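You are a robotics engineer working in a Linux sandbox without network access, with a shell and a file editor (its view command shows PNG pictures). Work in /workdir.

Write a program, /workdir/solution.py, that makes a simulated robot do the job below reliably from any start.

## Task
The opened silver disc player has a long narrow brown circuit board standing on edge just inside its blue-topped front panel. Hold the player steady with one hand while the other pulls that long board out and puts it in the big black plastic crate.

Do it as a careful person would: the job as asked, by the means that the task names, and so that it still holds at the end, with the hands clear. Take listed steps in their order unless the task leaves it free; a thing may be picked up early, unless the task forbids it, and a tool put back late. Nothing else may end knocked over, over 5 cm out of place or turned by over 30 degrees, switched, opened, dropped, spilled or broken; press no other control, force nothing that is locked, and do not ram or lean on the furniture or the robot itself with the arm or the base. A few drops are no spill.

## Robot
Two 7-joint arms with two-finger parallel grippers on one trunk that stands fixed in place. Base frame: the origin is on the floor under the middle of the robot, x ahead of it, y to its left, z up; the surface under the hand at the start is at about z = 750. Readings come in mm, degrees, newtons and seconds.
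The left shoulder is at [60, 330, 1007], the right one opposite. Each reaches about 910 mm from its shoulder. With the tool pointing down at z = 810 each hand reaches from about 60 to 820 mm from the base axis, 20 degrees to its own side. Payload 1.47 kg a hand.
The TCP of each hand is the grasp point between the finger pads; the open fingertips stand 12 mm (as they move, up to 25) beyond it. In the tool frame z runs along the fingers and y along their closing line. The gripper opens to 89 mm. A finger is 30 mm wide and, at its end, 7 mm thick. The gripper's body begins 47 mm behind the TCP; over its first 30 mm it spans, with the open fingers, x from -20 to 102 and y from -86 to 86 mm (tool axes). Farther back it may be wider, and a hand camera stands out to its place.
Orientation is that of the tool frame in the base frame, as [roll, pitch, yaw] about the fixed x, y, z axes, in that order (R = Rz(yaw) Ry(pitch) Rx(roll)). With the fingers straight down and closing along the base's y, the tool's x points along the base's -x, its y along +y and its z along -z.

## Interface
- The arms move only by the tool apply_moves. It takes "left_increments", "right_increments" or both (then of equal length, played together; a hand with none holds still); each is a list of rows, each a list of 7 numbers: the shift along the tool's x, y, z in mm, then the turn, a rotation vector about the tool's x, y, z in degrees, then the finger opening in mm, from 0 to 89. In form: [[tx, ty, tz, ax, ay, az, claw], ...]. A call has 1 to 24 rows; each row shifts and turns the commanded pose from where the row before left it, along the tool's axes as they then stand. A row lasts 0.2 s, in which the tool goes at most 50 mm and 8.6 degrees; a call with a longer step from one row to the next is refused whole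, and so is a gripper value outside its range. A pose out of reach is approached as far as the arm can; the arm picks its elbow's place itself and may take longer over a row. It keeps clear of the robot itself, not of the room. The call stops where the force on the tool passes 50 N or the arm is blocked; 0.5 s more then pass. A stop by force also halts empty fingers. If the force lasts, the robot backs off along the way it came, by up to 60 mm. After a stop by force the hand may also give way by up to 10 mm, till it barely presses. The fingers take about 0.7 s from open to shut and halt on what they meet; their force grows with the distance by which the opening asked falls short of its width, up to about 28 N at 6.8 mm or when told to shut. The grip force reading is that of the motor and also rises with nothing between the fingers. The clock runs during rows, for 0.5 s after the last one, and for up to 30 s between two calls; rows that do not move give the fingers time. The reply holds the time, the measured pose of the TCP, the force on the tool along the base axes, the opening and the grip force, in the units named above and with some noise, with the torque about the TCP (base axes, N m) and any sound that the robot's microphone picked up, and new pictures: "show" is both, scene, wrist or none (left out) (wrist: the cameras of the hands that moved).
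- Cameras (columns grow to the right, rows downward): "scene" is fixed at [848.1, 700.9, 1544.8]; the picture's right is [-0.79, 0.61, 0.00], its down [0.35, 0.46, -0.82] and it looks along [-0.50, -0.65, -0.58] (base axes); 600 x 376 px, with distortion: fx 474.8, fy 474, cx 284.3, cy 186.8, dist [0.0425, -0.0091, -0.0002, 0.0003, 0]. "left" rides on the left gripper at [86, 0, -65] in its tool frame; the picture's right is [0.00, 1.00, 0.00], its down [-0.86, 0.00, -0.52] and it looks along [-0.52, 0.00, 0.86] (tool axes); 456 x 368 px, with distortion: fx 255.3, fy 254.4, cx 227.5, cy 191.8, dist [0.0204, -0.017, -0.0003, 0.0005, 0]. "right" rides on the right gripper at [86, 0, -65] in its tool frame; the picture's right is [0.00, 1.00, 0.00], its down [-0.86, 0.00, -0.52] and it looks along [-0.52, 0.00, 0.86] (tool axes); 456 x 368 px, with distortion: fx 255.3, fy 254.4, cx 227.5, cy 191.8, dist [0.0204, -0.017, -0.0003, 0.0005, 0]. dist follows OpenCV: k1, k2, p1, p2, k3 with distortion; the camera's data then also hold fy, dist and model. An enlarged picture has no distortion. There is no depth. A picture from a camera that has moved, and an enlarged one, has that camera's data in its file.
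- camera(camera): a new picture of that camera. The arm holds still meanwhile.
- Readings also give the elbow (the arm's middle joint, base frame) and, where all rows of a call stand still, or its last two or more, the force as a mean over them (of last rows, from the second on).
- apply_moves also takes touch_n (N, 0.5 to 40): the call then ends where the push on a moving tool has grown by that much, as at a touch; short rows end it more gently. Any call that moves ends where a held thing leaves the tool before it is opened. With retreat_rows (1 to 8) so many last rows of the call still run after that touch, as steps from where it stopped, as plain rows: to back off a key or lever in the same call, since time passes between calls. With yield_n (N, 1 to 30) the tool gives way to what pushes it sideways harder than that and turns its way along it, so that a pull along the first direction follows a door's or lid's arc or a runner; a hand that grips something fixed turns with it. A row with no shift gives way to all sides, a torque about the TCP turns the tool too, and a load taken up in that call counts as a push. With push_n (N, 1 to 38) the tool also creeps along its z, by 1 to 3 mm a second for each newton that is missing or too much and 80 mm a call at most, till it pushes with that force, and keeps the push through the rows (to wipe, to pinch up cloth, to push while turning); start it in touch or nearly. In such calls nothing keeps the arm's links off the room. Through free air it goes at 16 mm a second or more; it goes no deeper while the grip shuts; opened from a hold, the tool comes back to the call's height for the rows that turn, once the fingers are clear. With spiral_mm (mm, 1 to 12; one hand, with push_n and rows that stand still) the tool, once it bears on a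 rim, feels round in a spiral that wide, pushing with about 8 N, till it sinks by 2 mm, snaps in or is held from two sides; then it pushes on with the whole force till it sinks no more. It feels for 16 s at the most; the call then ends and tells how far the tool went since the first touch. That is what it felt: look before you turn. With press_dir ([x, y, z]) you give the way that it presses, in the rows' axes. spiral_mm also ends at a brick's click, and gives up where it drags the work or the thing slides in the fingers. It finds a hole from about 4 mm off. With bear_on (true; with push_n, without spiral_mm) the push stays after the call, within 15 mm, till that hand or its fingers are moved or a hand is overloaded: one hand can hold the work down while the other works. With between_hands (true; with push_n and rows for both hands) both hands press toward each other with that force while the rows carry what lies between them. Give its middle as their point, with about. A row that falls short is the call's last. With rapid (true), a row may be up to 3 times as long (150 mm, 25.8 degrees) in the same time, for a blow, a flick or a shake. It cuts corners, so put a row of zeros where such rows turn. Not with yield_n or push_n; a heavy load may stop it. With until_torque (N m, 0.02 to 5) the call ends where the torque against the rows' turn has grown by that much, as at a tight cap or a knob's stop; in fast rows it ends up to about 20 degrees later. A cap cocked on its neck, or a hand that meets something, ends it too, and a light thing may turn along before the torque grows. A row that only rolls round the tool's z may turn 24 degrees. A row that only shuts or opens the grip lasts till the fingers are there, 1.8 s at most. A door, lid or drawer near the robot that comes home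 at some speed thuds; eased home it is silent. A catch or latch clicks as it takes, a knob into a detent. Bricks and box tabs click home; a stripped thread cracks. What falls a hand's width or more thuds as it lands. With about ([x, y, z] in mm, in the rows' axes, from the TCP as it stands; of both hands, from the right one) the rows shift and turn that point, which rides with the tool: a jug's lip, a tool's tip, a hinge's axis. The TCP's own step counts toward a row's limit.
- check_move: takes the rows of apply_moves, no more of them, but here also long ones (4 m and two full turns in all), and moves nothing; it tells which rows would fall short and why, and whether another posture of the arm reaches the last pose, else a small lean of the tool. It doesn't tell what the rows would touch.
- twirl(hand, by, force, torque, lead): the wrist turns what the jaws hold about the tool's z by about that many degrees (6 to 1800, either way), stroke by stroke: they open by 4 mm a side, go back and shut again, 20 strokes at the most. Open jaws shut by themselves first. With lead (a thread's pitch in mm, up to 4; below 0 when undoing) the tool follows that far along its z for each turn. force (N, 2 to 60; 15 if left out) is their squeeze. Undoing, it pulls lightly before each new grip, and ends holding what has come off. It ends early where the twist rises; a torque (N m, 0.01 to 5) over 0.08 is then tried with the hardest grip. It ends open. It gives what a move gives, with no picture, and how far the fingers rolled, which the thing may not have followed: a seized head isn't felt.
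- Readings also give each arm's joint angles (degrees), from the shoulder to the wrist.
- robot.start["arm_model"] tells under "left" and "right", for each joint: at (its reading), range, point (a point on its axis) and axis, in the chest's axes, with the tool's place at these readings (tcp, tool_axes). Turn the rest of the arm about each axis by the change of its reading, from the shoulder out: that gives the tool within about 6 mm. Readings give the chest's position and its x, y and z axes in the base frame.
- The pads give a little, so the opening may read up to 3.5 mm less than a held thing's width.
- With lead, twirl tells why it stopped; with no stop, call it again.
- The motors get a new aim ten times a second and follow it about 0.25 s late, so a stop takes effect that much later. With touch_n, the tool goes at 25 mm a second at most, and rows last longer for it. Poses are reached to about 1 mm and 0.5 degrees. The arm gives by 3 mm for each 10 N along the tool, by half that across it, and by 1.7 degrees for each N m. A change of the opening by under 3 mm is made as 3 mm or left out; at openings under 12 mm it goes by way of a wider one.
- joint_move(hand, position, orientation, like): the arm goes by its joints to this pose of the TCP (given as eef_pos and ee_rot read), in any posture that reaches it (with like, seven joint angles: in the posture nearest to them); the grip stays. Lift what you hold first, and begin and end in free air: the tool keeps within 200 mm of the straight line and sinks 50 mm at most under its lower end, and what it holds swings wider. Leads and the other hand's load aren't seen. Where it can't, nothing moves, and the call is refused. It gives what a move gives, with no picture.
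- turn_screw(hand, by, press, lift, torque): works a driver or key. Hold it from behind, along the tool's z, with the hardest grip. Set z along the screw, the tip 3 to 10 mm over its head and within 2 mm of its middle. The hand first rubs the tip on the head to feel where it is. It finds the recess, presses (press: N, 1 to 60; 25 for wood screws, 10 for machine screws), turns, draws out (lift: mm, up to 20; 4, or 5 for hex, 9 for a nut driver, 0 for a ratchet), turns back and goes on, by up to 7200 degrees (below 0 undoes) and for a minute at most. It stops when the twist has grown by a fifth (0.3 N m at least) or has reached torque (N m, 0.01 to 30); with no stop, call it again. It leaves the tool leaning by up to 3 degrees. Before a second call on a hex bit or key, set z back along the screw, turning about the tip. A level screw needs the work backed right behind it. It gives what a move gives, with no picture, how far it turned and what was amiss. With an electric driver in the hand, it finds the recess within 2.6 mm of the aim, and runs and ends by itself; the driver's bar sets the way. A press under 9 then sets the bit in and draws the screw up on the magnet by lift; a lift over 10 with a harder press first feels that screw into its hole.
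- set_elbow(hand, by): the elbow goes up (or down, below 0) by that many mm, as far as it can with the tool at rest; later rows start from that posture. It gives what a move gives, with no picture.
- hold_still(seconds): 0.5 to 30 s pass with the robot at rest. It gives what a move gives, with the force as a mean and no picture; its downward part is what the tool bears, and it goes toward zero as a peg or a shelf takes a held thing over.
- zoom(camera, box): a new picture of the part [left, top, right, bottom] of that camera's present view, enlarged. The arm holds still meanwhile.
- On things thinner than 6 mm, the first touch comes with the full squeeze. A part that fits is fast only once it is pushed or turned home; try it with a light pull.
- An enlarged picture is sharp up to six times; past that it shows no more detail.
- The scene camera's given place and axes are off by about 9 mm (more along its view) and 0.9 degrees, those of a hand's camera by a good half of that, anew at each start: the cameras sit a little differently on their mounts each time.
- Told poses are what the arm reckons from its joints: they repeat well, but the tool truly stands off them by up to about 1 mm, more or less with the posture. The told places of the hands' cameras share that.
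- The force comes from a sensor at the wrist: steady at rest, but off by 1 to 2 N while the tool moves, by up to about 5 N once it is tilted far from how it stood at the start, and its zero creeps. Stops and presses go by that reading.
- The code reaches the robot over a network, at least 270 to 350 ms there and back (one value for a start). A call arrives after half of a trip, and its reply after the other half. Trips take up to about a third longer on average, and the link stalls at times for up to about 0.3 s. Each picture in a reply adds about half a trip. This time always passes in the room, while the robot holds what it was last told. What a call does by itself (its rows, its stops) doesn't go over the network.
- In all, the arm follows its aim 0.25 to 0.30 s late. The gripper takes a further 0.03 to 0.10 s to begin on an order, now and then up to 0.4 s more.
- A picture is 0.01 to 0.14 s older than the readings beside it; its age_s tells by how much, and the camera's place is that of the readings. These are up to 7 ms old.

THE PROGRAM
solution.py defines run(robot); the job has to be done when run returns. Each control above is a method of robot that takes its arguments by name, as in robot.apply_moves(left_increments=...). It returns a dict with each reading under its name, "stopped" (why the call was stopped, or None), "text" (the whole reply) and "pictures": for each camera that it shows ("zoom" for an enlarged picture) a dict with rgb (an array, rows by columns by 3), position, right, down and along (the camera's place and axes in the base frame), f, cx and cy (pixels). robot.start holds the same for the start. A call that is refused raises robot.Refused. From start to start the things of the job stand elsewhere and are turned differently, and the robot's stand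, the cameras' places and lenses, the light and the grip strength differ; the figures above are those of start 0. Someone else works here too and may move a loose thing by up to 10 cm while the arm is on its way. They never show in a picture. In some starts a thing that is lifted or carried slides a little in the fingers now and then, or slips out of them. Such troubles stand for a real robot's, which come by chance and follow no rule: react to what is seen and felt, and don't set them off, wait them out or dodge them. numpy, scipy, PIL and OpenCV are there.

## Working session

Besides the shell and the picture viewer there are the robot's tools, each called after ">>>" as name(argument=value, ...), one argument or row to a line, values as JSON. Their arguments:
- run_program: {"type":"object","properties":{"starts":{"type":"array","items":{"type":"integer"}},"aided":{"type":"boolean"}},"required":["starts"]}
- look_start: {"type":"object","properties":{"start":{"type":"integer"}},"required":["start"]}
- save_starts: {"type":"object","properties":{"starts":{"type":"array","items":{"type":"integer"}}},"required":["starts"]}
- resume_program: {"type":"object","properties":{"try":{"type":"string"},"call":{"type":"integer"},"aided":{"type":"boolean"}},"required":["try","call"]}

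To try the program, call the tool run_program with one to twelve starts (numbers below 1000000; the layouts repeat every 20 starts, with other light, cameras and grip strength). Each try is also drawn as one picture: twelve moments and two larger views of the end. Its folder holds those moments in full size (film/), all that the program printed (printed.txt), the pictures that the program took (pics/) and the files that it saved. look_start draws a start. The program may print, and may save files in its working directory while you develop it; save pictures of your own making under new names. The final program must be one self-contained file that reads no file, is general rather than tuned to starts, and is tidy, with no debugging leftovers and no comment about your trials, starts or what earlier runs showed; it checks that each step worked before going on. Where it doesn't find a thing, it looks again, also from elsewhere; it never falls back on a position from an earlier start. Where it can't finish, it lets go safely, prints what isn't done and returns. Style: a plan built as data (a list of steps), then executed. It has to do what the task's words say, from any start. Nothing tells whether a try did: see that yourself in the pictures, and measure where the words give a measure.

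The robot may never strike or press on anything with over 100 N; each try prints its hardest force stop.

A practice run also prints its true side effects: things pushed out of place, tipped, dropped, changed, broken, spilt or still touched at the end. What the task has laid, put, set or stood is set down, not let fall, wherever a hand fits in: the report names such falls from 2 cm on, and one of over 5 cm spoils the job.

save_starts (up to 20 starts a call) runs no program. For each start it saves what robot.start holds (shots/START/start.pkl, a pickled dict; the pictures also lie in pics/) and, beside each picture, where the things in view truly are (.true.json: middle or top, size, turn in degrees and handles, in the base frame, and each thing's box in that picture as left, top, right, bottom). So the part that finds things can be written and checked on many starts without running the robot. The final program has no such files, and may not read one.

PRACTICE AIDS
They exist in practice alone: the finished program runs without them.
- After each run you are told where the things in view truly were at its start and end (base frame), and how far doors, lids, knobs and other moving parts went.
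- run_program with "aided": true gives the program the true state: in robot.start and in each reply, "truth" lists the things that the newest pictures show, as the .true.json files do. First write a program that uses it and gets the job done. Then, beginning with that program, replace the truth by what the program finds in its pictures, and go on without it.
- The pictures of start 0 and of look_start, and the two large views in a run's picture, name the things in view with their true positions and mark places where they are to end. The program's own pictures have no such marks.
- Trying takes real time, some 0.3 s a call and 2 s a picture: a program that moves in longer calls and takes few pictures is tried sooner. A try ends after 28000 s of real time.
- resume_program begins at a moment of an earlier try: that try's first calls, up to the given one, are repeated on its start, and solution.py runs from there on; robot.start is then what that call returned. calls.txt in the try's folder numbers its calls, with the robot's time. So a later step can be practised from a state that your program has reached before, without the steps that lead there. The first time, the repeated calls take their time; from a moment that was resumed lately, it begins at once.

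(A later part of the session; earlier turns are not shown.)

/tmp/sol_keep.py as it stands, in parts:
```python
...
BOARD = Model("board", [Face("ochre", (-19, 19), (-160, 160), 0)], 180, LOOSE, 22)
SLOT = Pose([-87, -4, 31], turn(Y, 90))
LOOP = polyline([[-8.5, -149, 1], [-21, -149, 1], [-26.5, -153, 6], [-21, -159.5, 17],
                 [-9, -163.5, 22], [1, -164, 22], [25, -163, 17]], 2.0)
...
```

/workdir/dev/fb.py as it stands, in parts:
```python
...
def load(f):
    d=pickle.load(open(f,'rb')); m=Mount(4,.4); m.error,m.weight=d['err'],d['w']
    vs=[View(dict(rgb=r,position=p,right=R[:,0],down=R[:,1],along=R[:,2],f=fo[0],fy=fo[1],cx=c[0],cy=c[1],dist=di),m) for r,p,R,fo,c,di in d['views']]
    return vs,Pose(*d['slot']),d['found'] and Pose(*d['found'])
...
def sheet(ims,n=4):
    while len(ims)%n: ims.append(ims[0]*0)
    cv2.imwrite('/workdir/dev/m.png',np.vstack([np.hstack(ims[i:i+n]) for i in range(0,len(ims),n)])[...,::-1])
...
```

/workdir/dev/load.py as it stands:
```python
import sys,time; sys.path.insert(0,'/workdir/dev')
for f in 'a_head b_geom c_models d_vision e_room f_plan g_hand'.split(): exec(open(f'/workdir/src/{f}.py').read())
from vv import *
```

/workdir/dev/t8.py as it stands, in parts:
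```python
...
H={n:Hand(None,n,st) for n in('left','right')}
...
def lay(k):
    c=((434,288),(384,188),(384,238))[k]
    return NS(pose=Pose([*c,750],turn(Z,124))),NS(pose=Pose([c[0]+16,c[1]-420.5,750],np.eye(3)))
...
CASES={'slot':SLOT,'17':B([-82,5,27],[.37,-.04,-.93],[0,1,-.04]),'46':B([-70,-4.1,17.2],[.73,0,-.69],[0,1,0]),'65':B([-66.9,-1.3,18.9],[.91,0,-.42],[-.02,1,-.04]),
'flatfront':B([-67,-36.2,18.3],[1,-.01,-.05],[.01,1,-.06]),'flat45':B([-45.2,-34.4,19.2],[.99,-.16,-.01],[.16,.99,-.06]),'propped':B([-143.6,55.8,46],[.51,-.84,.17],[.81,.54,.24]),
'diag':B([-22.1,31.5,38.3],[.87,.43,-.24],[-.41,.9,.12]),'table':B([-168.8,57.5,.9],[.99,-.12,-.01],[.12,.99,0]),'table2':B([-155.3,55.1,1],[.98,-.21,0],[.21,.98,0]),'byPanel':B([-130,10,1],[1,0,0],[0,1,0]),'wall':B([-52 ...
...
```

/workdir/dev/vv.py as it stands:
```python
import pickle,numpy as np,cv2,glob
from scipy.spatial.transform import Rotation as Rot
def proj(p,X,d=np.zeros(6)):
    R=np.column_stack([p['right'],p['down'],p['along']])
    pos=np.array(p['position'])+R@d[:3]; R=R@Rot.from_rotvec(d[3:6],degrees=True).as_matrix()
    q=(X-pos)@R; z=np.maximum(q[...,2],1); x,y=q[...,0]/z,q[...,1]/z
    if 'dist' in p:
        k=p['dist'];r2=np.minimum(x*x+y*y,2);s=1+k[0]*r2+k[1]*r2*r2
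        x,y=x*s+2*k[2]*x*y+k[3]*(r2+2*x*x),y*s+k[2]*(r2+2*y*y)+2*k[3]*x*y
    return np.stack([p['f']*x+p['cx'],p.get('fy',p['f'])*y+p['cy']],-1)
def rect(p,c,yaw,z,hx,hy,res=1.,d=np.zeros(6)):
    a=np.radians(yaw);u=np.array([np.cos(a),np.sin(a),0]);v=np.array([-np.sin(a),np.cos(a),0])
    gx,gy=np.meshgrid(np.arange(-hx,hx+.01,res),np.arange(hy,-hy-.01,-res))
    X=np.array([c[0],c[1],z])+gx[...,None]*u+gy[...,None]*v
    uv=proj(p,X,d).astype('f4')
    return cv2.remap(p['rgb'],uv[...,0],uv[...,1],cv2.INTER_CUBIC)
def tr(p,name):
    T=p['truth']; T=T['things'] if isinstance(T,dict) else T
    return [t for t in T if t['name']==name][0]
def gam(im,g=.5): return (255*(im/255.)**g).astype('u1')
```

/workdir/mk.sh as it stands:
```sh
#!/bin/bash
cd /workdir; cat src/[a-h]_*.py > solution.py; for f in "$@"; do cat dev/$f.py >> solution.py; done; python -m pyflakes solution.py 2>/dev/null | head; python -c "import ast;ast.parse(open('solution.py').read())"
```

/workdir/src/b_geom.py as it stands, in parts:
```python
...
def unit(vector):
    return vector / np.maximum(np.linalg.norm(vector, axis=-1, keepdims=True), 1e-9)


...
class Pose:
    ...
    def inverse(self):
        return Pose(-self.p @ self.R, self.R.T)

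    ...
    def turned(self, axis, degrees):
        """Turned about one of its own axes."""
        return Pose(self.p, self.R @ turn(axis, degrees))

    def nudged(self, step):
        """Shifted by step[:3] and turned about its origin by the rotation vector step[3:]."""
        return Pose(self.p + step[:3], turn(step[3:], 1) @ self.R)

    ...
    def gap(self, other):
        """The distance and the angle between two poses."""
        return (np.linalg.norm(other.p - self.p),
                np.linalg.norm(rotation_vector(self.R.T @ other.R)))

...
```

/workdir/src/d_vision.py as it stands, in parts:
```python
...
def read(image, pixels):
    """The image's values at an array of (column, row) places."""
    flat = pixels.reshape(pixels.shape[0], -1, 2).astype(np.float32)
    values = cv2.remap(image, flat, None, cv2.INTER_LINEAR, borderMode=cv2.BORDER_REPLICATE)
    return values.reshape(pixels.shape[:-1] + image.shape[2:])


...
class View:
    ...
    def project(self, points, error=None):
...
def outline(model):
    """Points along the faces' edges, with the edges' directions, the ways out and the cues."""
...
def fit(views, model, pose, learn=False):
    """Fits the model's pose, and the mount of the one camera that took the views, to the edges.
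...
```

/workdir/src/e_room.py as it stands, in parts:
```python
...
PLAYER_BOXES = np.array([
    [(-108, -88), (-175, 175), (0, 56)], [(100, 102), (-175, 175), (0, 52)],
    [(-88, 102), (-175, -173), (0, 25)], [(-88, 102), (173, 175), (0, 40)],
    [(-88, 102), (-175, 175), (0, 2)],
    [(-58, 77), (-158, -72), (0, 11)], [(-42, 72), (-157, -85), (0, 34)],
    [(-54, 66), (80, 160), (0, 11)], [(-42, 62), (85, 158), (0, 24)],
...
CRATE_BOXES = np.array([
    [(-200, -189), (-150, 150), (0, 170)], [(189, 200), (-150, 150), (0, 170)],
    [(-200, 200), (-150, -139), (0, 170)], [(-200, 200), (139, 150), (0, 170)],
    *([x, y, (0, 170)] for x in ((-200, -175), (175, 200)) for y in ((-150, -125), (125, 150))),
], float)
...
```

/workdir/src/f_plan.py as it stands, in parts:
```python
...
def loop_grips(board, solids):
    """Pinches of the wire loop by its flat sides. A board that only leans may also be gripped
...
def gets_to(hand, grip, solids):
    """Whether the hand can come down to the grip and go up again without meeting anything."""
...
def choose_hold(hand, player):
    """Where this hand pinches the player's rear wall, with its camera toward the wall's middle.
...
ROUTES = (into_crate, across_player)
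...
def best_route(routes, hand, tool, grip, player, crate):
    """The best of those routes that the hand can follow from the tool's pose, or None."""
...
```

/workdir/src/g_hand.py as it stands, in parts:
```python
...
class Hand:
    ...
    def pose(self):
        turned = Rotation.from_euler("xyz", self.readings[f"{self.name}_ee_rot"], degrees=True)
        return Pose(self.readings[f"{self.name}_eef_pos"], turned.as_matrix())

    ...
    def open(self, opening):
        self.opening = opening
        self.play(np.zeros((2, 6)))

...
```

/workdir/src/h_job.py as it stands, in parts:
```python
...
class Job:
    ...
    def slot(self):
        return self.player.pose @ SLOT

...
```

```bash
cd /workdir && cat dev/t8.py dev/fb.py dev/t16.py
```

```text
exec(open('/workdir/dev/load.py').read())
from types import SimpleNamespace as NS
np.set_printoptions(precision=0,suppress=True,linewidth=200)
st=pickle.load(open('/workdir/shots/0/start.pkl','rb'))
H={n:Hand(None,n,st) for n in('left','right')}
def stretch(h,pose):
    x,y,z=pose.backed(247).inverse()(h.shoulder); return round(np.hypot(np.hypot(x,y)-76,z))
def show(tag,hs,b,P,C):
    t=time.time(); c=choose_grip(hs,b,P,C)
    if c is None: print(tag,None,round(time.time()-t,1)); return
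    h,g,r=c; S=[r.goal.pose@p for p in r.stations]; ib=g.in_hand.inverse()
    z=ib.R[:,2]; a=np.degrees(np.arctan2(z@LOOP_WAY,z@X)); x,y,zz=g.in_hand(LOOP).T; cv=np.minimum(15-abs(x),25-zz)
    info=f'loop tilt{a:.0f} bite{np.clip(cv,0,8).sum():.0f} bend{np.sqrt(np.linalg.eigvalsh(np.cov(x[cv>0],zz[cv>0]))[0]):.1f} roll{(g.pose@g.in_hand).gap(b)[1]:.0f}' if g.on_loop else f'edge at{ib.p[1]:.0f}'
    ev=np.vstack([g.in_hand(BOARD_SHAPE),fingers(g.opening),HAND_BODY]); L=S[-1]@g.in_hand
    print(tag,h.name,f'm{g.merit:.0f}',info,f'op{g.opening:.0f} room{clearance(g.pose(fingers(g.opening)),(P.pose,PLAYER_BOXES),(b,SLAB_BOXES)):.1f} st{stretch(h,g.pose)} tw{h.twist(g.pose):.0f}','|','crate' if r.goal is C else 'PLAYER',f'tw{h.twist(S[-1]):.0f} st{stretch(h,S[0])} lean{np.degrees(np.arcsin(L.R[2,2]*.9999)):.0f}',min(round(clearance(p(ev),(C.pose,CRATE_BOXES))) for p in S),f'{time.time()-t:.0f}s')
def lay(k):
    c=((434,288),(384,188),(384,238))[k]
    return NS(pose=Pose([*c,750],turn(Z,124))),NS(pose=Pose([c[0]+16,c[1]-420.5,750],np.eye(3)))
def B(p,x,y):
    x=unit(np.array(x,float)); y=np.array(y,float); y=unit(y-x*(x@y)); return Pose(p,np.column_stack([x,y,np.cross(x,y)]))
CASES={'slot':SLOT,'17':B([-82,5,27],[.37,-.04,-.93],[0,1,-.04]),'46':B([-70,-4.1,17.2],[.73,0,-.69],[0,1,0]),'65':B([-66.9,-1.3,18.9],[.91,0,-.42],[-.02,1,-.04]),
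'flatfront':B([-67,-36.2,18.3],[1,-.01,-.05],[.01,1,-.06]),'flat45':B([-45.2,-34.4,19.2],[.99,-.16,-.01],[.16,.99,-.06]),'propped':B([-143.6,55.8,46],[.51,-.84,.17],[.81,.54,.24]),
'diag':B([-22.1,31.5,38.3],[.87,.43,-.24],[-.41,.9,.12]),'table':B([-168.8,57.5,.9],[.99,-.12,-.01],[.12,.99,0]),'table2':B([-155.3,55.1,1],[.98,-.21,0],[.21,.98,0]),'byPanel':B([-130,10,1],[1,0,0],[0,1,0]),'wall':B([-52.8,24.1,39.8],[1,.02,-.04],[-.02,1,.01])}
def job(a):
    import io,contextlib
    k,tag=a; P,C=lay(k); o=io.StringIO()
    with contextlib.redirect_stdout(o): show(f'L{k} {tag}',[H['right'],H['left']],P.pose@CASES[tag],P,C)
    return o.getvalue()
if __name__=='__main__':
    import multiprocessing as mp
    with mp.Pool(2) as p: print(''.join(p.map(job,[(k,t) for t in (sys.argv[1:] or CASES) for k in range(3)],1)))
exec(open('/workdir/dev/load.py').read())
np.set_printoptions(precision=1,suppress=True,linewidth=200)
def load(f):
    d=pickle.load(open(f,'rb')); m=Mount(4,.4); m.error,m.weight=d['err'],d['w']
    vs=[View(dict(rgb=r,position=p,right=R[:,0],down=R[:,1],along=R[:,2],f=fo[0],fy=fo[1],cx=c[0],cy=c[1],dist=di),m) for r,p,R,fo,c,di in d['views']]
    return vs,Pose(*d['slot']),d['found'] and Pose(*d['found'])
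def draw(v,b,tag=''):
    im=gam(v.rgb,.7)
    if b:
        for u in v.project(b(outline(BOARD)[0])): cv2.circle(im,tuple(np.int32(u+.5)),0,(255,0,0),-1)
        for u in v.project(b(LOOP[::2])): cv2.circle(im,tuple(np.int32(u+.5)),0,(0,80,255),-1)
    cv2.putText(im,tag,(3,12),0,.45,(255,255,0)); return im[30:310,30:426]
def sheet(ims,n=4):
    while len(ims)%n: ims.append(ims[0]*0)
    cv2.imwrite('/workdir/dev/m.png',np.vstack([np.hstack(ims[i:i+n]) for i in range(0,len(ims),n)])[...,::-1])
if __name__=='__main__':
    ims=[]
    for a in sys.argv[1:]:
        r,n,k=a.split(':'); vs,slot,b=load(f'/workdir/runs/{r}/fb{n}.pkl')
        ims+=[draw(vs[int(i)],b,a) for i in k]
    sheet(ims)
import sys; sys.argv=sys.argv[:1]
__name__='x'; exec(open('/workdir/dev/t8.py').read())
def job(a):
    k,h,where=a; out=''
    P,C=lay(k); h=H[h]; _,g,r0=choose_grip([h],P.pose@SLOT,P,C)
    tool=way_up(h,g.pose,g,r0)[-1] if where=='up' else C.pose@r0.stations[0]
    for sw in (-20,15,24,35,60,90,122):
        g2=g._replace(in_hand=Pose(15*Z,turn(Y,sw))@g.in_hand.shifted(-15*Z)); t=time.time()
        r=next(filter(None,(best_route(rs,h,tool,g2,P,C) for rs in ROUTES)),None)
        out+=f' | {sw}: '+('None' if r is None else ('crate' if r.goal is C else 'PLAYER')+f' lean{np.degrees(np.arcsin((r.stations[-1]@g2.in_hand).R[2,2])):.0f} tilt{np.degrees(np.arccos(-r.stations[-1].R[2,2])):.0f}')+f' {time.time()-t:.0f}s'
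    return f'{a} {out}'
import multiprocessing as mp
with mp.get_context('fork').Pool(6) as p:
    import __main__; __main__.job=job; job.__module__='__main__'
    for o in map(job,[(k,h,w) for k,h in ((1,'right'),(2,'right'),(0,'left')) for w in ('up','over')]): print(o)
```

```bash
cd /workdir && ls runs | tr '\n' ' ' | cut -c1-2500; echo; nproc; ls runs/036_start9; head -c 1500 runs/036_start1/calls.txt; echo; grep -l "left the tool" runs/*/log.txt | wc -l; ls runs/*/log.txt | wc -l
```

```text
002_start0 003_start0 004_start8 005_start2 006_start0 006_start1 006_start3 006_start4 006_start5 006_start6 006_start7 006_start9 007_start4 008_start21 009_start10 009_start11 009_start12 009_start13 009_start14 009_start15 009_start16 009_start17 010_start14 010_start15 010_start17 010_start18 010_start19 010_start22 010_start23 010_start24 011_start17 011_start18 011_start24 012_start23 013_start14 013_start15 013_start17 013_start18 013_start25 013_start26 013_start27 013_start28 014_start14 014_start25 014_start28 015_start14 016_start14 017_start18 018_start18 019_start0 019_start2 020_start0 020_start1 020_start14 020_start18 021_start0 022_start2 022_start3 022_start4 022_start5 022_start6 022_start7 023_start3 024_start2 025_start2 025_start3 025_start5 025_start6 026_start5 027_start5 028_start5 029_start5 030_start5 031_start6 032_start29 032_start30 032_start31 032_start40 033_start0 033_start1 033_start2 033_start20 033_start7 033_start8 034_start1 035_start1 036_start0 036_start1 036_start10 036_start2 036_start4 036_start9 

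2
calls.txt
fb1.pkl
fb10.pkl
fb11.pkl
fb12.pkl
fb13.pkl
fb14.pkl
fb15.pkl
fb16.pkl
fb17.pkl
fb18.pkl
fb19.pkl
fb2.pkl
fb20.pkl
fb3.pkl
fb4.pkl
fb5.pkl
fb6.pkl
fb7.pkl
fb8.pkl
fb9.pkl
film
film.png
log.txt
pics
printed.txt
solution.py
1 0.2 s camera
2 0.6 s camera
3 1.1 s camera
4 11.9 s apply_moves
5 13.3 s set_elbow
6 17.9 s apply_moves
7 19.2 s set_elbow
8 21.7 s apply_moves
9 22.0 s camera
10 26.4 s apply_moves
11 27.8 s set_elbow
12 30.6 s apply_moves
13 30.9 s camera
14 34.1 s apply_moves
15 35.5 s set_elbow
16 41.2 s apply_moves
17 41.5 s camera
18 46.5 s apply_moves
19 46.8 s camera
20 49.6 s apply_moves
21 52.5 s apply_moves
22 55.9 s apply_moves
23 57.1 s apply_moves
24 62.2 s apply_moves
25 62.5 s camera
26 66.7 s apply_moves
27 67.0 s camera
28 74.8 s apply_moves
29 75.1 s camera
30 77.2 s apply_moves
31 80.2 s apply_moves
32 83.8 s apply_moves
33 85.5 s apply_moves
34 87.1 s apply_moves
35 90.5 s apply_moves
36 93.0 s apply_moves
37 94.4 s apply_moves
38 95.9 s apply_moves
39 97.3 s apply_moves
40 98.8 s apply_moves
41 100.4 s apply_moves
42 101.9 s apply_moves
43 105.5 s apply_moves
44 106.7 s set_elbow
45 108.7 s apply_moves
46 109.0 s camera
47 111.0 s apply_moves
48 111.3 s camera
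49 114.8 s apply_moves
50 115.1 s camera
51 118.8 s camera
52 120.0 s apply_moves
53 121.2 s set_elbow
54 125.6 s apply_moves
55 127.0 s set_elbow
56 135.2 s apply_moves
57 135.5 s camera
58 140.4 s apply_moves
59 140.7 s camera
60 143.5 s apply_moves
61 146.3 s apply_moves
62 149.9 s apply_moves
63 151.2 s apply_moves
64 155.6 s apply_moves
65 155.9 s camera
66 158.5 s apply_moves
67 158.8 s camera
68 162.2 s apply_moves
69 162.5 s camera
70 172.8 s apply_moves
71 173.2 s camera
72 175.5 s apply_moves
73 178.1 s
14
72
```

```bash
cd /workdir && for f in runs/*/log.txt; do awk -v f=$f '/^[a-z]/{step=$0} /left the tool|slipped out/{ if ($0 ~ /!!/) print f, "|", step}' $f; done | sed 's/runs.//; s/.log.txt//' | awk -F'|' '{c[$2]++; l[$2]=l[$2] " " $1} END{for(k in c) print c[k], k, ":", l[k]}' | cut -c1-420; python dev/fb.py 036_start9:1:012 036_start9:3:0
```

```text
3  pull the board out :  020_start1  022_start5  022_start5 
2  lift the board :  025_start5  027_start5 
3  carry the board :  020_start14  022_start5  022_start5 
1  set the board down in the crate :  022_start7 
```

View /workdir/dev/m.png

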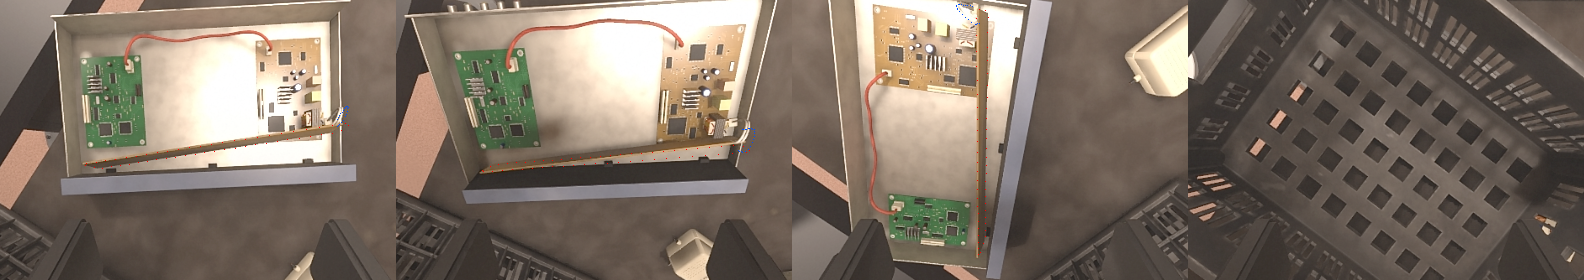

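```bash
cd /workdir && grep -E "board \[|TRUE|!!|   grip" runs/036_start9/log.txt | cut -c1-170 | head -30; for f in $(grep -l "left the tool" runs/*/log.txt); do awk -v f=$f '/^[a-z]/{step=$0} /left the tool/{ print f, "|", step}' $f; done | sed 's/runs.//; s/.log.txt//' | tr '\n' ';'
```

```text
   grip right 166 [556.8 229.  806.6] 14 crate
  !! Slipped('forced')
   board [430.5 137.9 789.4] in player [-61.2  -2.2  39.1] x [-0.24, -0.15, -0.96] y [-0.11, 0.99, -0.13] [25, 30, 34]
   TRUE  [428.0, 151.0, 776.0] 132.0 14 est [426.6 147.9 786.3] 16
  !! Setback('it lies elsewhere')
  !! Setback('there is no way to take the board from where it is')
   grip right 196 [530.5 267.3 826.1] 14 crate
   board [427.  140.5 808.2] in player [-57.6  -0.9  58.1] x [-0.05, 0.15, 0.99] y [-0.1, 0.98, -0.15] [24, 7, 38]
   TRUE  [428.0, 152.0, 776.0] 132.0 14 est [436.6 135.  809.3] 171
  !! Setback('it lies elsewhere')
  !! Setback('the fingers did not get the board')
   grip right 90 [565.2 236.9 828. ] 15 crate
   board [430.4 139.6 794.3] in player [-60.2  -3.1  44. ] x [0.23, 0.2, 0.95] y [-0.11, 0.98, -0.18] [41, 23, 34]
   TRUE  [428.0, 152.0, 776.0] 132.0 14 est [439.3 134.3 798.4] 162
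  !! Setback('it lies elsewhere')
  !! Setback('there is no way to take the board from where it is')
   grip right 90 [565.1 235.6 830.1] 15 crate
   board [430.9 139.6 786.6] in player [-60.6  -3.2  36.3] x [-0.24, -0.16, -0.96] y [-0.11, 0.99, -0.13] [32, 22, 35]
   TRUE  [428.0, 152.0, 776.0] 132.0 14 est [426.9 149.5 783.5] 17
  !! Setback('it lies elsewhere')
  !! Setback('there is no way to take the board from where it is')
   grip right 196 [530.3 269.5 823.1] 14 crate
   board [431.  139.5 786. ] in player [-60.8  -3.4  35.8] x [-0.23, -0.15, -0.96] y [-0.11, 0.99, -0.12] [29, 28, 37]
   TRUE  [428.0, 152.0, 776.0] 132.0 14 est [427.1 149.4 782.9] 16
  !! Setback('it lies elsewhere')
  !! Setback('there is no way to take the board from where it is')
   grip right 196 [531.  269.3 821.3] 14 crate
   board [431.1 139.3 787.2] in player [-60.6  -3.4  37. ] x [-0.23, -0.15, -0.96] y [-0.11, 0.99, -0.13] [29, 26, 36]
   TRUE  [428.0, 151.0, 776.0] 132.0 14 est [427.1 149.3 784.2] 16
  !! Setback('it lies elsewhere')
009_start15 | right at [560.5 276.6 827.2] err [1.1 0.1 0.2] 0.4 F [-1.2, 2.4, -0.3] M [0.14, -0.08, 0.03] w 4.3 J [48.5, 65.9, -4.9, 44.5, 26.6, 53.5, -55.0] elb [255.0, -116.9, 1079.0];009_start17 | right at [ 535.8 -111.6 1027.2] err [0.8 0.4 0.2] 0.4 F [0.5, -0.2, -0.3] M [0.04, 0.01, 0.05] w 4.5 J [16.2, 4.6, -5.7, 107.9, 39.0, 69.2, -88.0] elb [134.0, -314.0, 1295.1];010_start14 | right at [ 547.8  206.7 1016.6] err [-1.6  0.2 -0.4] 0.2 F [0.1, 0.0, 0.0] M [0.0, -0.03, 0.0] w 4.4 J [45.9, 36.4, -8.9, 68.1, 39.9, 60.0, -59.6] elb [216.1, -180.9, 1211.8];010_start17 | right at [558.8 277.4 881.7] err [-0.6  0.9 -0.3] 0.4 F [0.6, -0.2, -0.4] M [0.06, 0.03, 0.05] w 4.5 J [49.1, 63.6, -7.2, 39.9, 26.5, 60.3, -52.0] elb [252.1, -118.9, 1090.0];013_start14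 | right at [558.7 279.4 883.6] err [ 0.3 -0.2 -0.4] 0.7 F [0.2, 0.0, -0.9] M [0.05, -0.03, 0.01] w 4.4 J [50.8, 63.1, -10.6, 41.1, 29.0, 59.5, -50.1] elb [246.9, -115.0, 1094.1];013_start18 | right at [561.7 279.1 849.4] err [ 2.8  0.3 10.4] 1.3 F [-0.4, -0.1, -0.3] M [0.04, -0.13, -0.03] w 4.5 J [50.8, 62.8, -9.0, 47.7, 30.6, 52.0, -53.0] elb [245.9, -114.8, 1095.0];013_start25 | right at [561.1 227.5 821.6] err [0.8 0.8 0.6] 0.5 F [0.0, 0.1, -0.3] M [0.04, -0.06, 0.02] w 4.3 J [61.1, 57.4, -28.5, 65.6, 52.7, 50.6, -68.6] elb [212.9, -103.9, 1126.0];014_start25 | right at [ 549.9  156.5 1018.4] err [-0.7  0.2 -0.6] 0.1 F [-0.2, 0.0, -1.0] M [0.1, -0.06, 0.01] w 4.3 J [57.0, 32.7, -30.0, 76.2, 52.2, 66.1, -68.8] elb [188.9, -179.1, 1228.9];020_start1 | pull the board out;020_start14 | carry the board;022_start5 | pull the board out;022_start5 | pull the board out;022_start5 | carry the board;022_start5 | carry the board;022_start7 | set the board down in the crate;025_start5 | lift the board;027_start5 | lift the board;
```

```bash
cd /workdir && cat dev/load.py; cat > dev/t18.py <<'EOF'
import sys; args=sys.argv[1:]; sys.argv=sys.argv[:1]
__name__='x'; exec(open('/workdir/dev/t8.py').read())
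for tag in args:
  for k in range(3):
    P,C=lay(k); b=P.pose@CASES[tag]; solids=(P.pose,PLAYER_BOXES),(C.pose,CRATE_BOXES)
    gs=list(loop_grips(b,solids))
    for hn,h in H.items():
        o=[]
        for rolled in (0,1):
            c=sorted([g for g in gs if ((g.pose@g.in_hand).gap(b)[1]>3)==rolled and gets_to(h,g,solids)],key=lambda g:-g.merit)
            if c:
                g=c[0]; x,y,zz=g.in_hand(LOOP).T; cv=np.minimum(15-abs(x),25-zz)
                r=next(filter(None,(best_route(rs,h,g.pose,g,P,C) for rs in ROUTES)),None)
                o.append(f"{'rolled' if rolled else 'true'} m{g.merit:.0f} bite{np.clip(cv,0,8).sum():.0f} tilt{np.degrees(np.arccos(-g.pose.R[2,2])):.0f} {r and ('crate' if r.goal is C else 'PLAYER')}")
        print(tag,k,hn,'canhold',bool(choose_hold(h,P.pose)),o)
EOF
./mk.sh; python dev/t18.py 46; grep -h -A8 "^hold the player" runs/036_start*/log.txt | grep yield | sed -E 's/.* w ([0-9.]+).*/\1/' | tr '\n' ' '; grep -h -B3 "did not get the board" runs/03*/log.txt | grep -o " w [0-9.]*" | tr '\n' ' '
```

```text
import sys,time; sys.path.insert(0,'/workdir/dev')
for f in 'a_head b_geom c_models d_vision e_room f_plan g_hand'.split(): exec(open(f'/workdir/src/{f}.py').read())
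from vv import *
46 0 left canhold True ['true m109 bite82 tilt29 PLAYER', 'rolled m158 bite99 tilt25 crate']
46 0 right canhold True []
46 1 left canhold True ['true m109 bite82 tilt29 PLAYER', 'rolled m158 bite99 tilt25 crate']
46 1 right canhold True ['rolled m158 bite99 tilt25 crate']
46 2 left canhold True ['true m109 bite82 tilt29 PLAYER', 'rolled m158 bite99 tilt25 crate']
46 2 right canhold True ['rolled m158 bite99 tilt25 crate']
2.0 2.0 2.0 2.0 1.9 1.9 2.1 2.1 2.0 2.0 2.0 2.0 2.0 2.0 2.0 2.0 2.0  w 14.3  w 14.3  w 0.0 
```

```bash
cd /workdir && python - <<'EOF'
exec(open('/workdir/dev/load.py').read())
import glob
ims=[]
for r,n in (('036_start2',-1),('036_start4',-1),('036_start0',-1)):
    f=sorted(glob.glob(f'runs/{r}/fb*.pkl'))[n]; d=pickle.load(open(f,'rb'))
    ims.append(cv2.resize(gam(d['views'][0][0].astype(np.float32),.7)[60:300,80:380],None,fx=1.7,fy=1.7,interpolation=cv2.INTER_CUBIC))
cv2.imwrite('dev/m.png',np.hstack(ims)[...,::-1])
EOF
```

```text
(no output)
```

View /workdir/dev/m.png

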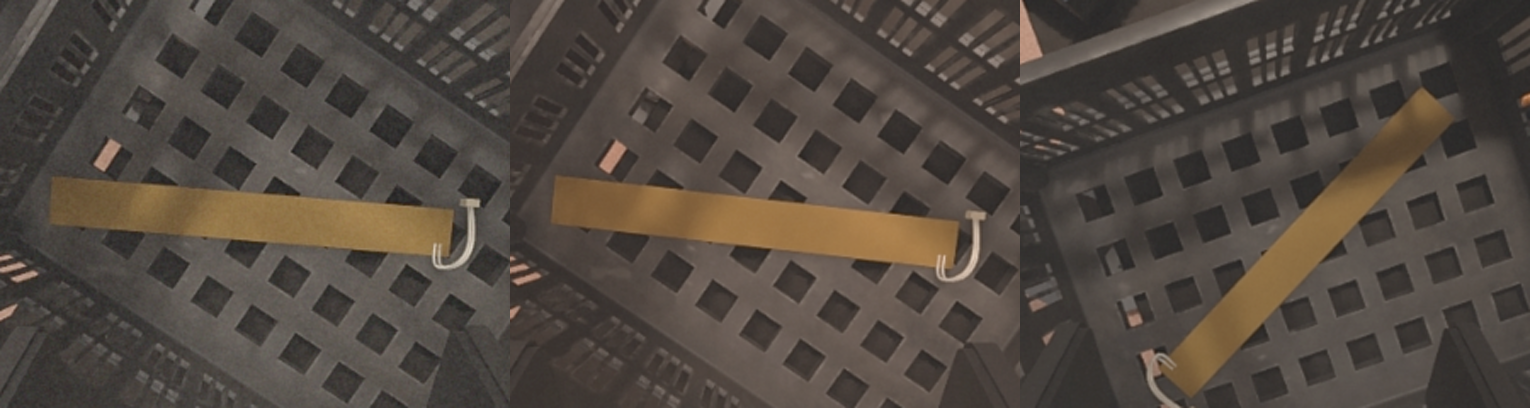

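```bash
cd /workdir && grep -h "board \[" runs/0[23]*/log.txt | sed -E 's/.*in player //' | awk '{gsub(/[][,]/," "); print}' | python -c "
import sys,numpy as np
seen=set()
for l in sys.stdin:
    t=l.split(); 
    try: p=np.array(t[0:3],float); x=np.array(t[4:7],float); y=np.array(t[8:11],float)
    except: continue
    if -110<p[0]<100 and abs(p[1])<175:
        k=(round(p[0]/3),round(p[1]/4),round(np.degrees(np.arccos(-x[2]))/4))
        if k not in seen: seen.add(k); print(p.round(0),'lean',round(np.degrees(np.arctan2(x[0],-x[2]))),'y',y)
"; cat >> dev/t8.py <<'EOF'
EOF
sed -i "s/^def job(a):/for L in range(20,61,5): CASES[f'L{L}']=B([-84+19*np.sin(np.radians(L)),-4,3.5+19*np.cos(np.radians(L))],[np.sin(np.radians(L)),0,-np.cos(np.radians(L))],[0,1,0])\nCASES['skew']=B([-60.6,-3.4,30],[-.23,-.15,-.96],[-.11,.99,-.1])\ndef job(a):/" dev/t8.py; sed -i 's/for k in range(3):/for k in (1,):/' dev/t18.py; python dev/t18.py L20 L25 L30 L35 L40 L50 L55
```

```text
[-86.   6.  29.] lean 6 y [ 0.  1. -0.]
[-22.  32.  38.] lean 75 y [-0.41  0.9   0.12]
[-22.  32.  39.] lean 75 y [-0.41  0.9   0.12]
[-82.   5.  27.] lean 22 y [ 0.    1.   -0.04]
[-70.  -4.  17.] lean 47 y [0. 1. 0.]
[-67.  -1.  19.] lean 65 y [-0.02  1.   -0.04]
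[-67. -36.  18.] lean 87 y [ 0.01  1.   -0.06]
[-45. -34.  19.] lean 89 y [ 0.16  0.99 -0.06]
[-53.  24.  40.] lean 88 y [-0.02  1.    0.01]
[-77.  29.  44.] lean 36 y [-0.    1.    0.09]
[-42. -27.  30.] lean -89 y [-0.11  0.99 -0.06]
[-38. -24.  30.] lean -91 y [-0.08  0.99 -0.06]
[-65.  19.  43.] lean 37 y [0.07 0.99 0.09]
[-64. -17.  20.] lean 88 y [-0.03  1.   -0.04]
[-14.  -5.  55.] lean 80 y [ 0.97  0.23 -0.02]
[-71.  13.  22.] lean 44 y [ 0.02  1.   -0.02]
[-8. 12. 55.] lean 82 y [ 0.94  0.35 -0.02]
[-52.  23.  38.] lean 88 y [-0.02  1.    0.02]
[-87.  -3.  31.] lean 5 y [0.   1.   0.02]
[-85.   3.  32.] lean 12 y [0.   1.   0.01]
[-38.  99.  52.] lean 82 y [ 0.68  0.73 -0.07]
[-31. -13.  35.] lean -88 y [-0.2   0.98 -0.09]
[-67.  -6.  20.] lean 63 y [-0.02  1.   -0.05]
[-6.  4. 55.] lean 80 y [ 0.98  0.22 -0.02]
[-70.  -7.  19.] lean 46 y [-0.    1.    0.01]
[-8. -6. 56.] lean 80 y [ 0.94  0.33 -0.02]
[-81.   7.  27.] lean 12 y [ 0.02  1.   -0.02]
[-83.   4.  28.] lean 19 y [ 0.    1.   -0.04]
[-61.  -2.  39.] lean -14 y [-0.11  0.99 -0.13]
[-58.  -1.  58.] lean -177 y [-0.1   0.98 -0.15]
[-60.  -3.  44.] lean 166 y [-0.11  0.98 -0.18]
[-57.  -6.  60.] lean -177 y [-0.1   0.98 -0.15]
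L20 1 left canhold True ['true m105 bite79 tilt12 PLAYER', 'rolled m145 bite92 tilt15 crate']
L20 1 right canhold True ['true m67 bite43 tilt33 crate', 'rolled m145 bite92 tilt15 crate']
L25 1 left canhold True ['true m102 bite70 tilt15 PLAYER', 'rolled m153 bite87 tilt15 crate']
L25 1 right canhold True ['rolled m153 bite87 tilt15 crate']
L30 1 left canhold True ['true m103 bite88 tilt34 PLAYER', 'rolled m152 bite87 tilt15 crate']
L30 1 right canhold True ['rolled m152 bite87 tilt15 crate']
L35 1 left canhold True ['true m103 bite88 tilt32 PLAYER', 'rolled m154 bite80 tilt30 crate']
L35 1 right canhold True ['rolled m154 bite80 tilt30 crate']
L40 1 left canhold True ['true m100 bite82 tilt30 PLAYER', 'rolled m155 bite102 tilt25 crate']
L40 1 right canhold True ['rolled m155 bite102 tilt25 crate']
L50 1 left canhold True ['true m96 bite82 tilt29 PLAYER', 'rolled m153 bite102 tilt25 crate']
L50 1 right canhold True ['rolled m153 bite102 tilt25 crate']
L55 1 left canhold True ['true m65 bite54 tilt29 PLAYER', 'rolled m141 bite81 tilt25 crate']
L55 1 right canhold True ['rolled m141 bite81 tilt25 crate']
```

```bash
cd /workdir && cat > dev/t19.py <<'EOF'
import sys; args=sys.argv[1:]; sys.argv=sys.argv[:1]
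__name__='x'; exec(open('/workdir/dev/fb.py').read())
ims=[]
for a in args:
    r,n,k=a.split(':'); vs,slot,b=load(f'/workdir/runs/{r}/fb{n}.pkl')
    for i in k:
        v=vs[int(i)]; im=gam(v.rgb,.8); S=3
        u=v.project(b(outline(BOARD)[0])); c=u.mean(0)
        big=cv2.resize(im,None,fx=S,fy=S,interpolation=cv2.INTER_CUBIC); oc=cv2.resize(np.uint8(v.cues['ochre']*255),None,fx=S,fy=S)[...,None].repeat(3,2)
        for q in u:
            for I in (big,oc): cv2.circle(I,tuple(np.int32((q+.5)*S)),2,(255,0,0),-1)
        for I in (big,oc):
            if np.ptp(u[:,1])>np.ptp(u[:,0]): J=cv2.getRectSubPix(I,(190,800),tuple((c+.5)*S)).transpose(1,0,2)
            else: J=cv2.getRectSubPix(I,(800,190),tuple((c+.5)*S))
            ims.append(J)
sheet(ims,2)
EOF
python dev/t19.py 036_start9:1:012
```

```text
(no output)
```

View /workdir/dev/m.png

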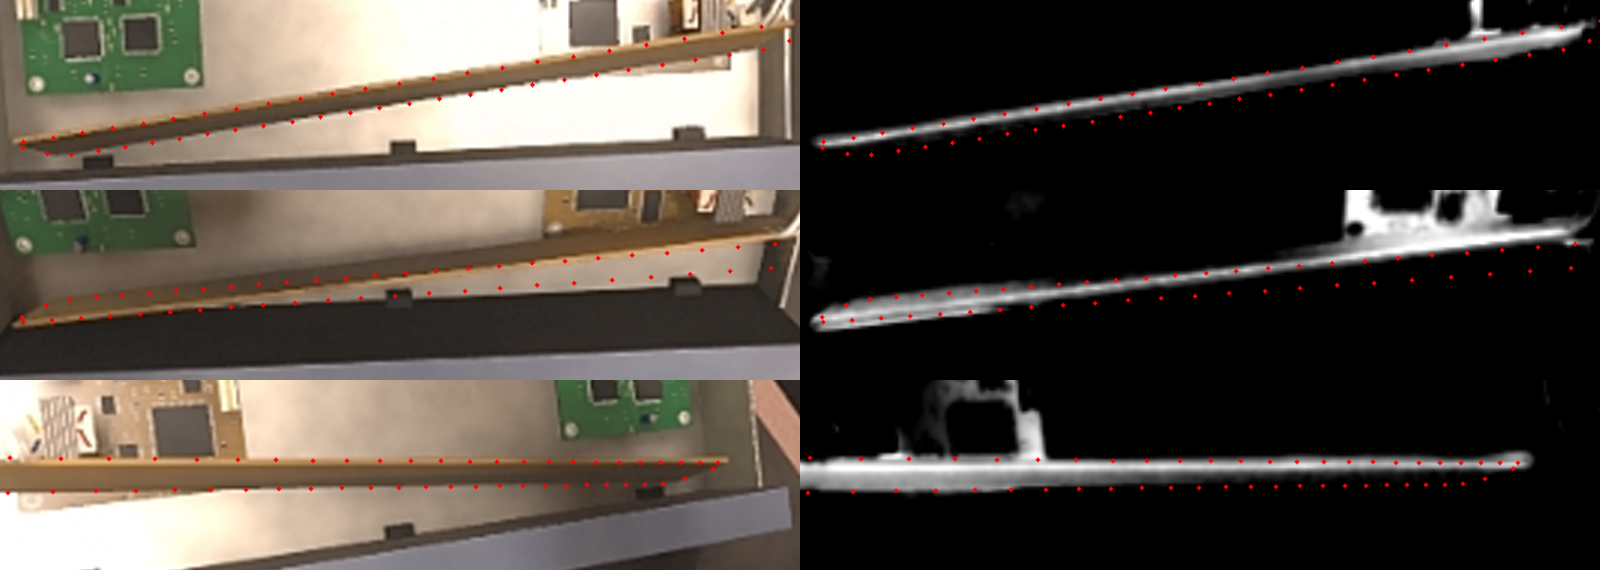

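```bash
cd /workdir && cat > dev/t20.py <<'EOF'
import sys; args=sys.argv[1:]; sys.argv=sys.argv[:1]
__name__='x'; exec(open('/workdir/dev/fb.py').read())
def desc(b,slot,ag):
    q=SLOT@slot.inverse()@b; s=np.sign(q.R[1,1]); x=q.R[:,0]*np.sign(-q.R[2,0])
    return f'{q.p} lean{np.degrees(np.arctan2(x[0],-x[2])):.0f} y{(q.R[:,1]*s).round(2).tolist()} {ag}'
for a in args:
    r,n=a.split(':'); vs,slot,b=load(f'/workdir/runs/{r}/fb{n}.pkl')
    if b is None: continue
    t=time.time()
    p,ag=fit(vs,BOARD,b); print(a,'old',desc(p,slot,ag))
    res=[]
    for roll,up,pitch in itertools.product((0,45,-45),(0,-15,15),(0,-5,5)):
        g=p.turned(Y,roll).nudged(np.r_[0,0,up,pitch*unit(np.cross(Z,p.R[:,1]))])
        q,ag=fit(vs,BOARD,g); res.append((sum(ag),(roll,up,pitch),q,ag))
    res.sort(key=lambda r:-r[0])
    for r in res[:2]: print('    ',r[1],desc(r[2],slot,r[3]))
    print('     good from',[r[1] for r in res if r[0]>res[0][0]-8],round(time.time()-t))
EOF
python dev/t20.py 036_start9:1 036_start9:2 036_start9:7 036_start9:8
```

```text
036_start9:1 old [-60.7  -4.2  24.9] lean-14 y[-0.1, 0.99, -0.05] [25, 30, 35]
     (0, 15, 0) [-60.7  -4.2  24.9] lean-14 y[-0.1, 0.99, -0.05] [25, 31, 34]
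     (0, 15, -5) [-60.7  -4.2  24.9] lean-14 y[-0.1, 0.99, -0.05] [25, 30, 35]
     good from [(0, 15, 0), (0, 15, -5), (0, 15, 5), (0, 0, 0), (0, 0, 5), (0, -15, 5), (0, 0, -5), (0, -15, 0), (0, -15, -5)] 4
036_start9:7 old [-61.2  -3.9  27.2] lean-14 y[-0.1, 0.99, -0.02] [30, 28, 37]
     (0, 0, 5) [-61.2  -3.9  27.1] lean-14 y[-0.1, 0.99, -0.02] [30, 29, 37]
     (45, 15, 5) [-61.2  -3.9  27.4] lean-14 y[-0.1, 0.99, -0.02] [31, 27, 38]
     good from [(0, 0, 5), (45, 15, 5), (0, 0, 0), (0, 0, -5), (0, 15, -5), (0, -15, 0), (0, -15, -5), (0, 15, 0), (45, 15, -5), (0, -15, 5), (0, 15, 5), (-45, 0, 0), (45, -15, -5)] 4
036_start9:8 old [-61.3  -3.7  26.7] lean-14 y[-0.1, 0.99, -0.02] [29, 25, 36]
     (45, 0, 0) [-60.9  -3.8  28.2] lean-14 y[-0.1, 0.99, -0.03] [35, 24, 41]
     (45, -15, 5) [-61.1  -6.4  26.8] lean-14 y[-0.1, 0.99, -0.02] [34, 23, 37]
     good from [(45, 0, 0), (45, -15, 5)] 4
```

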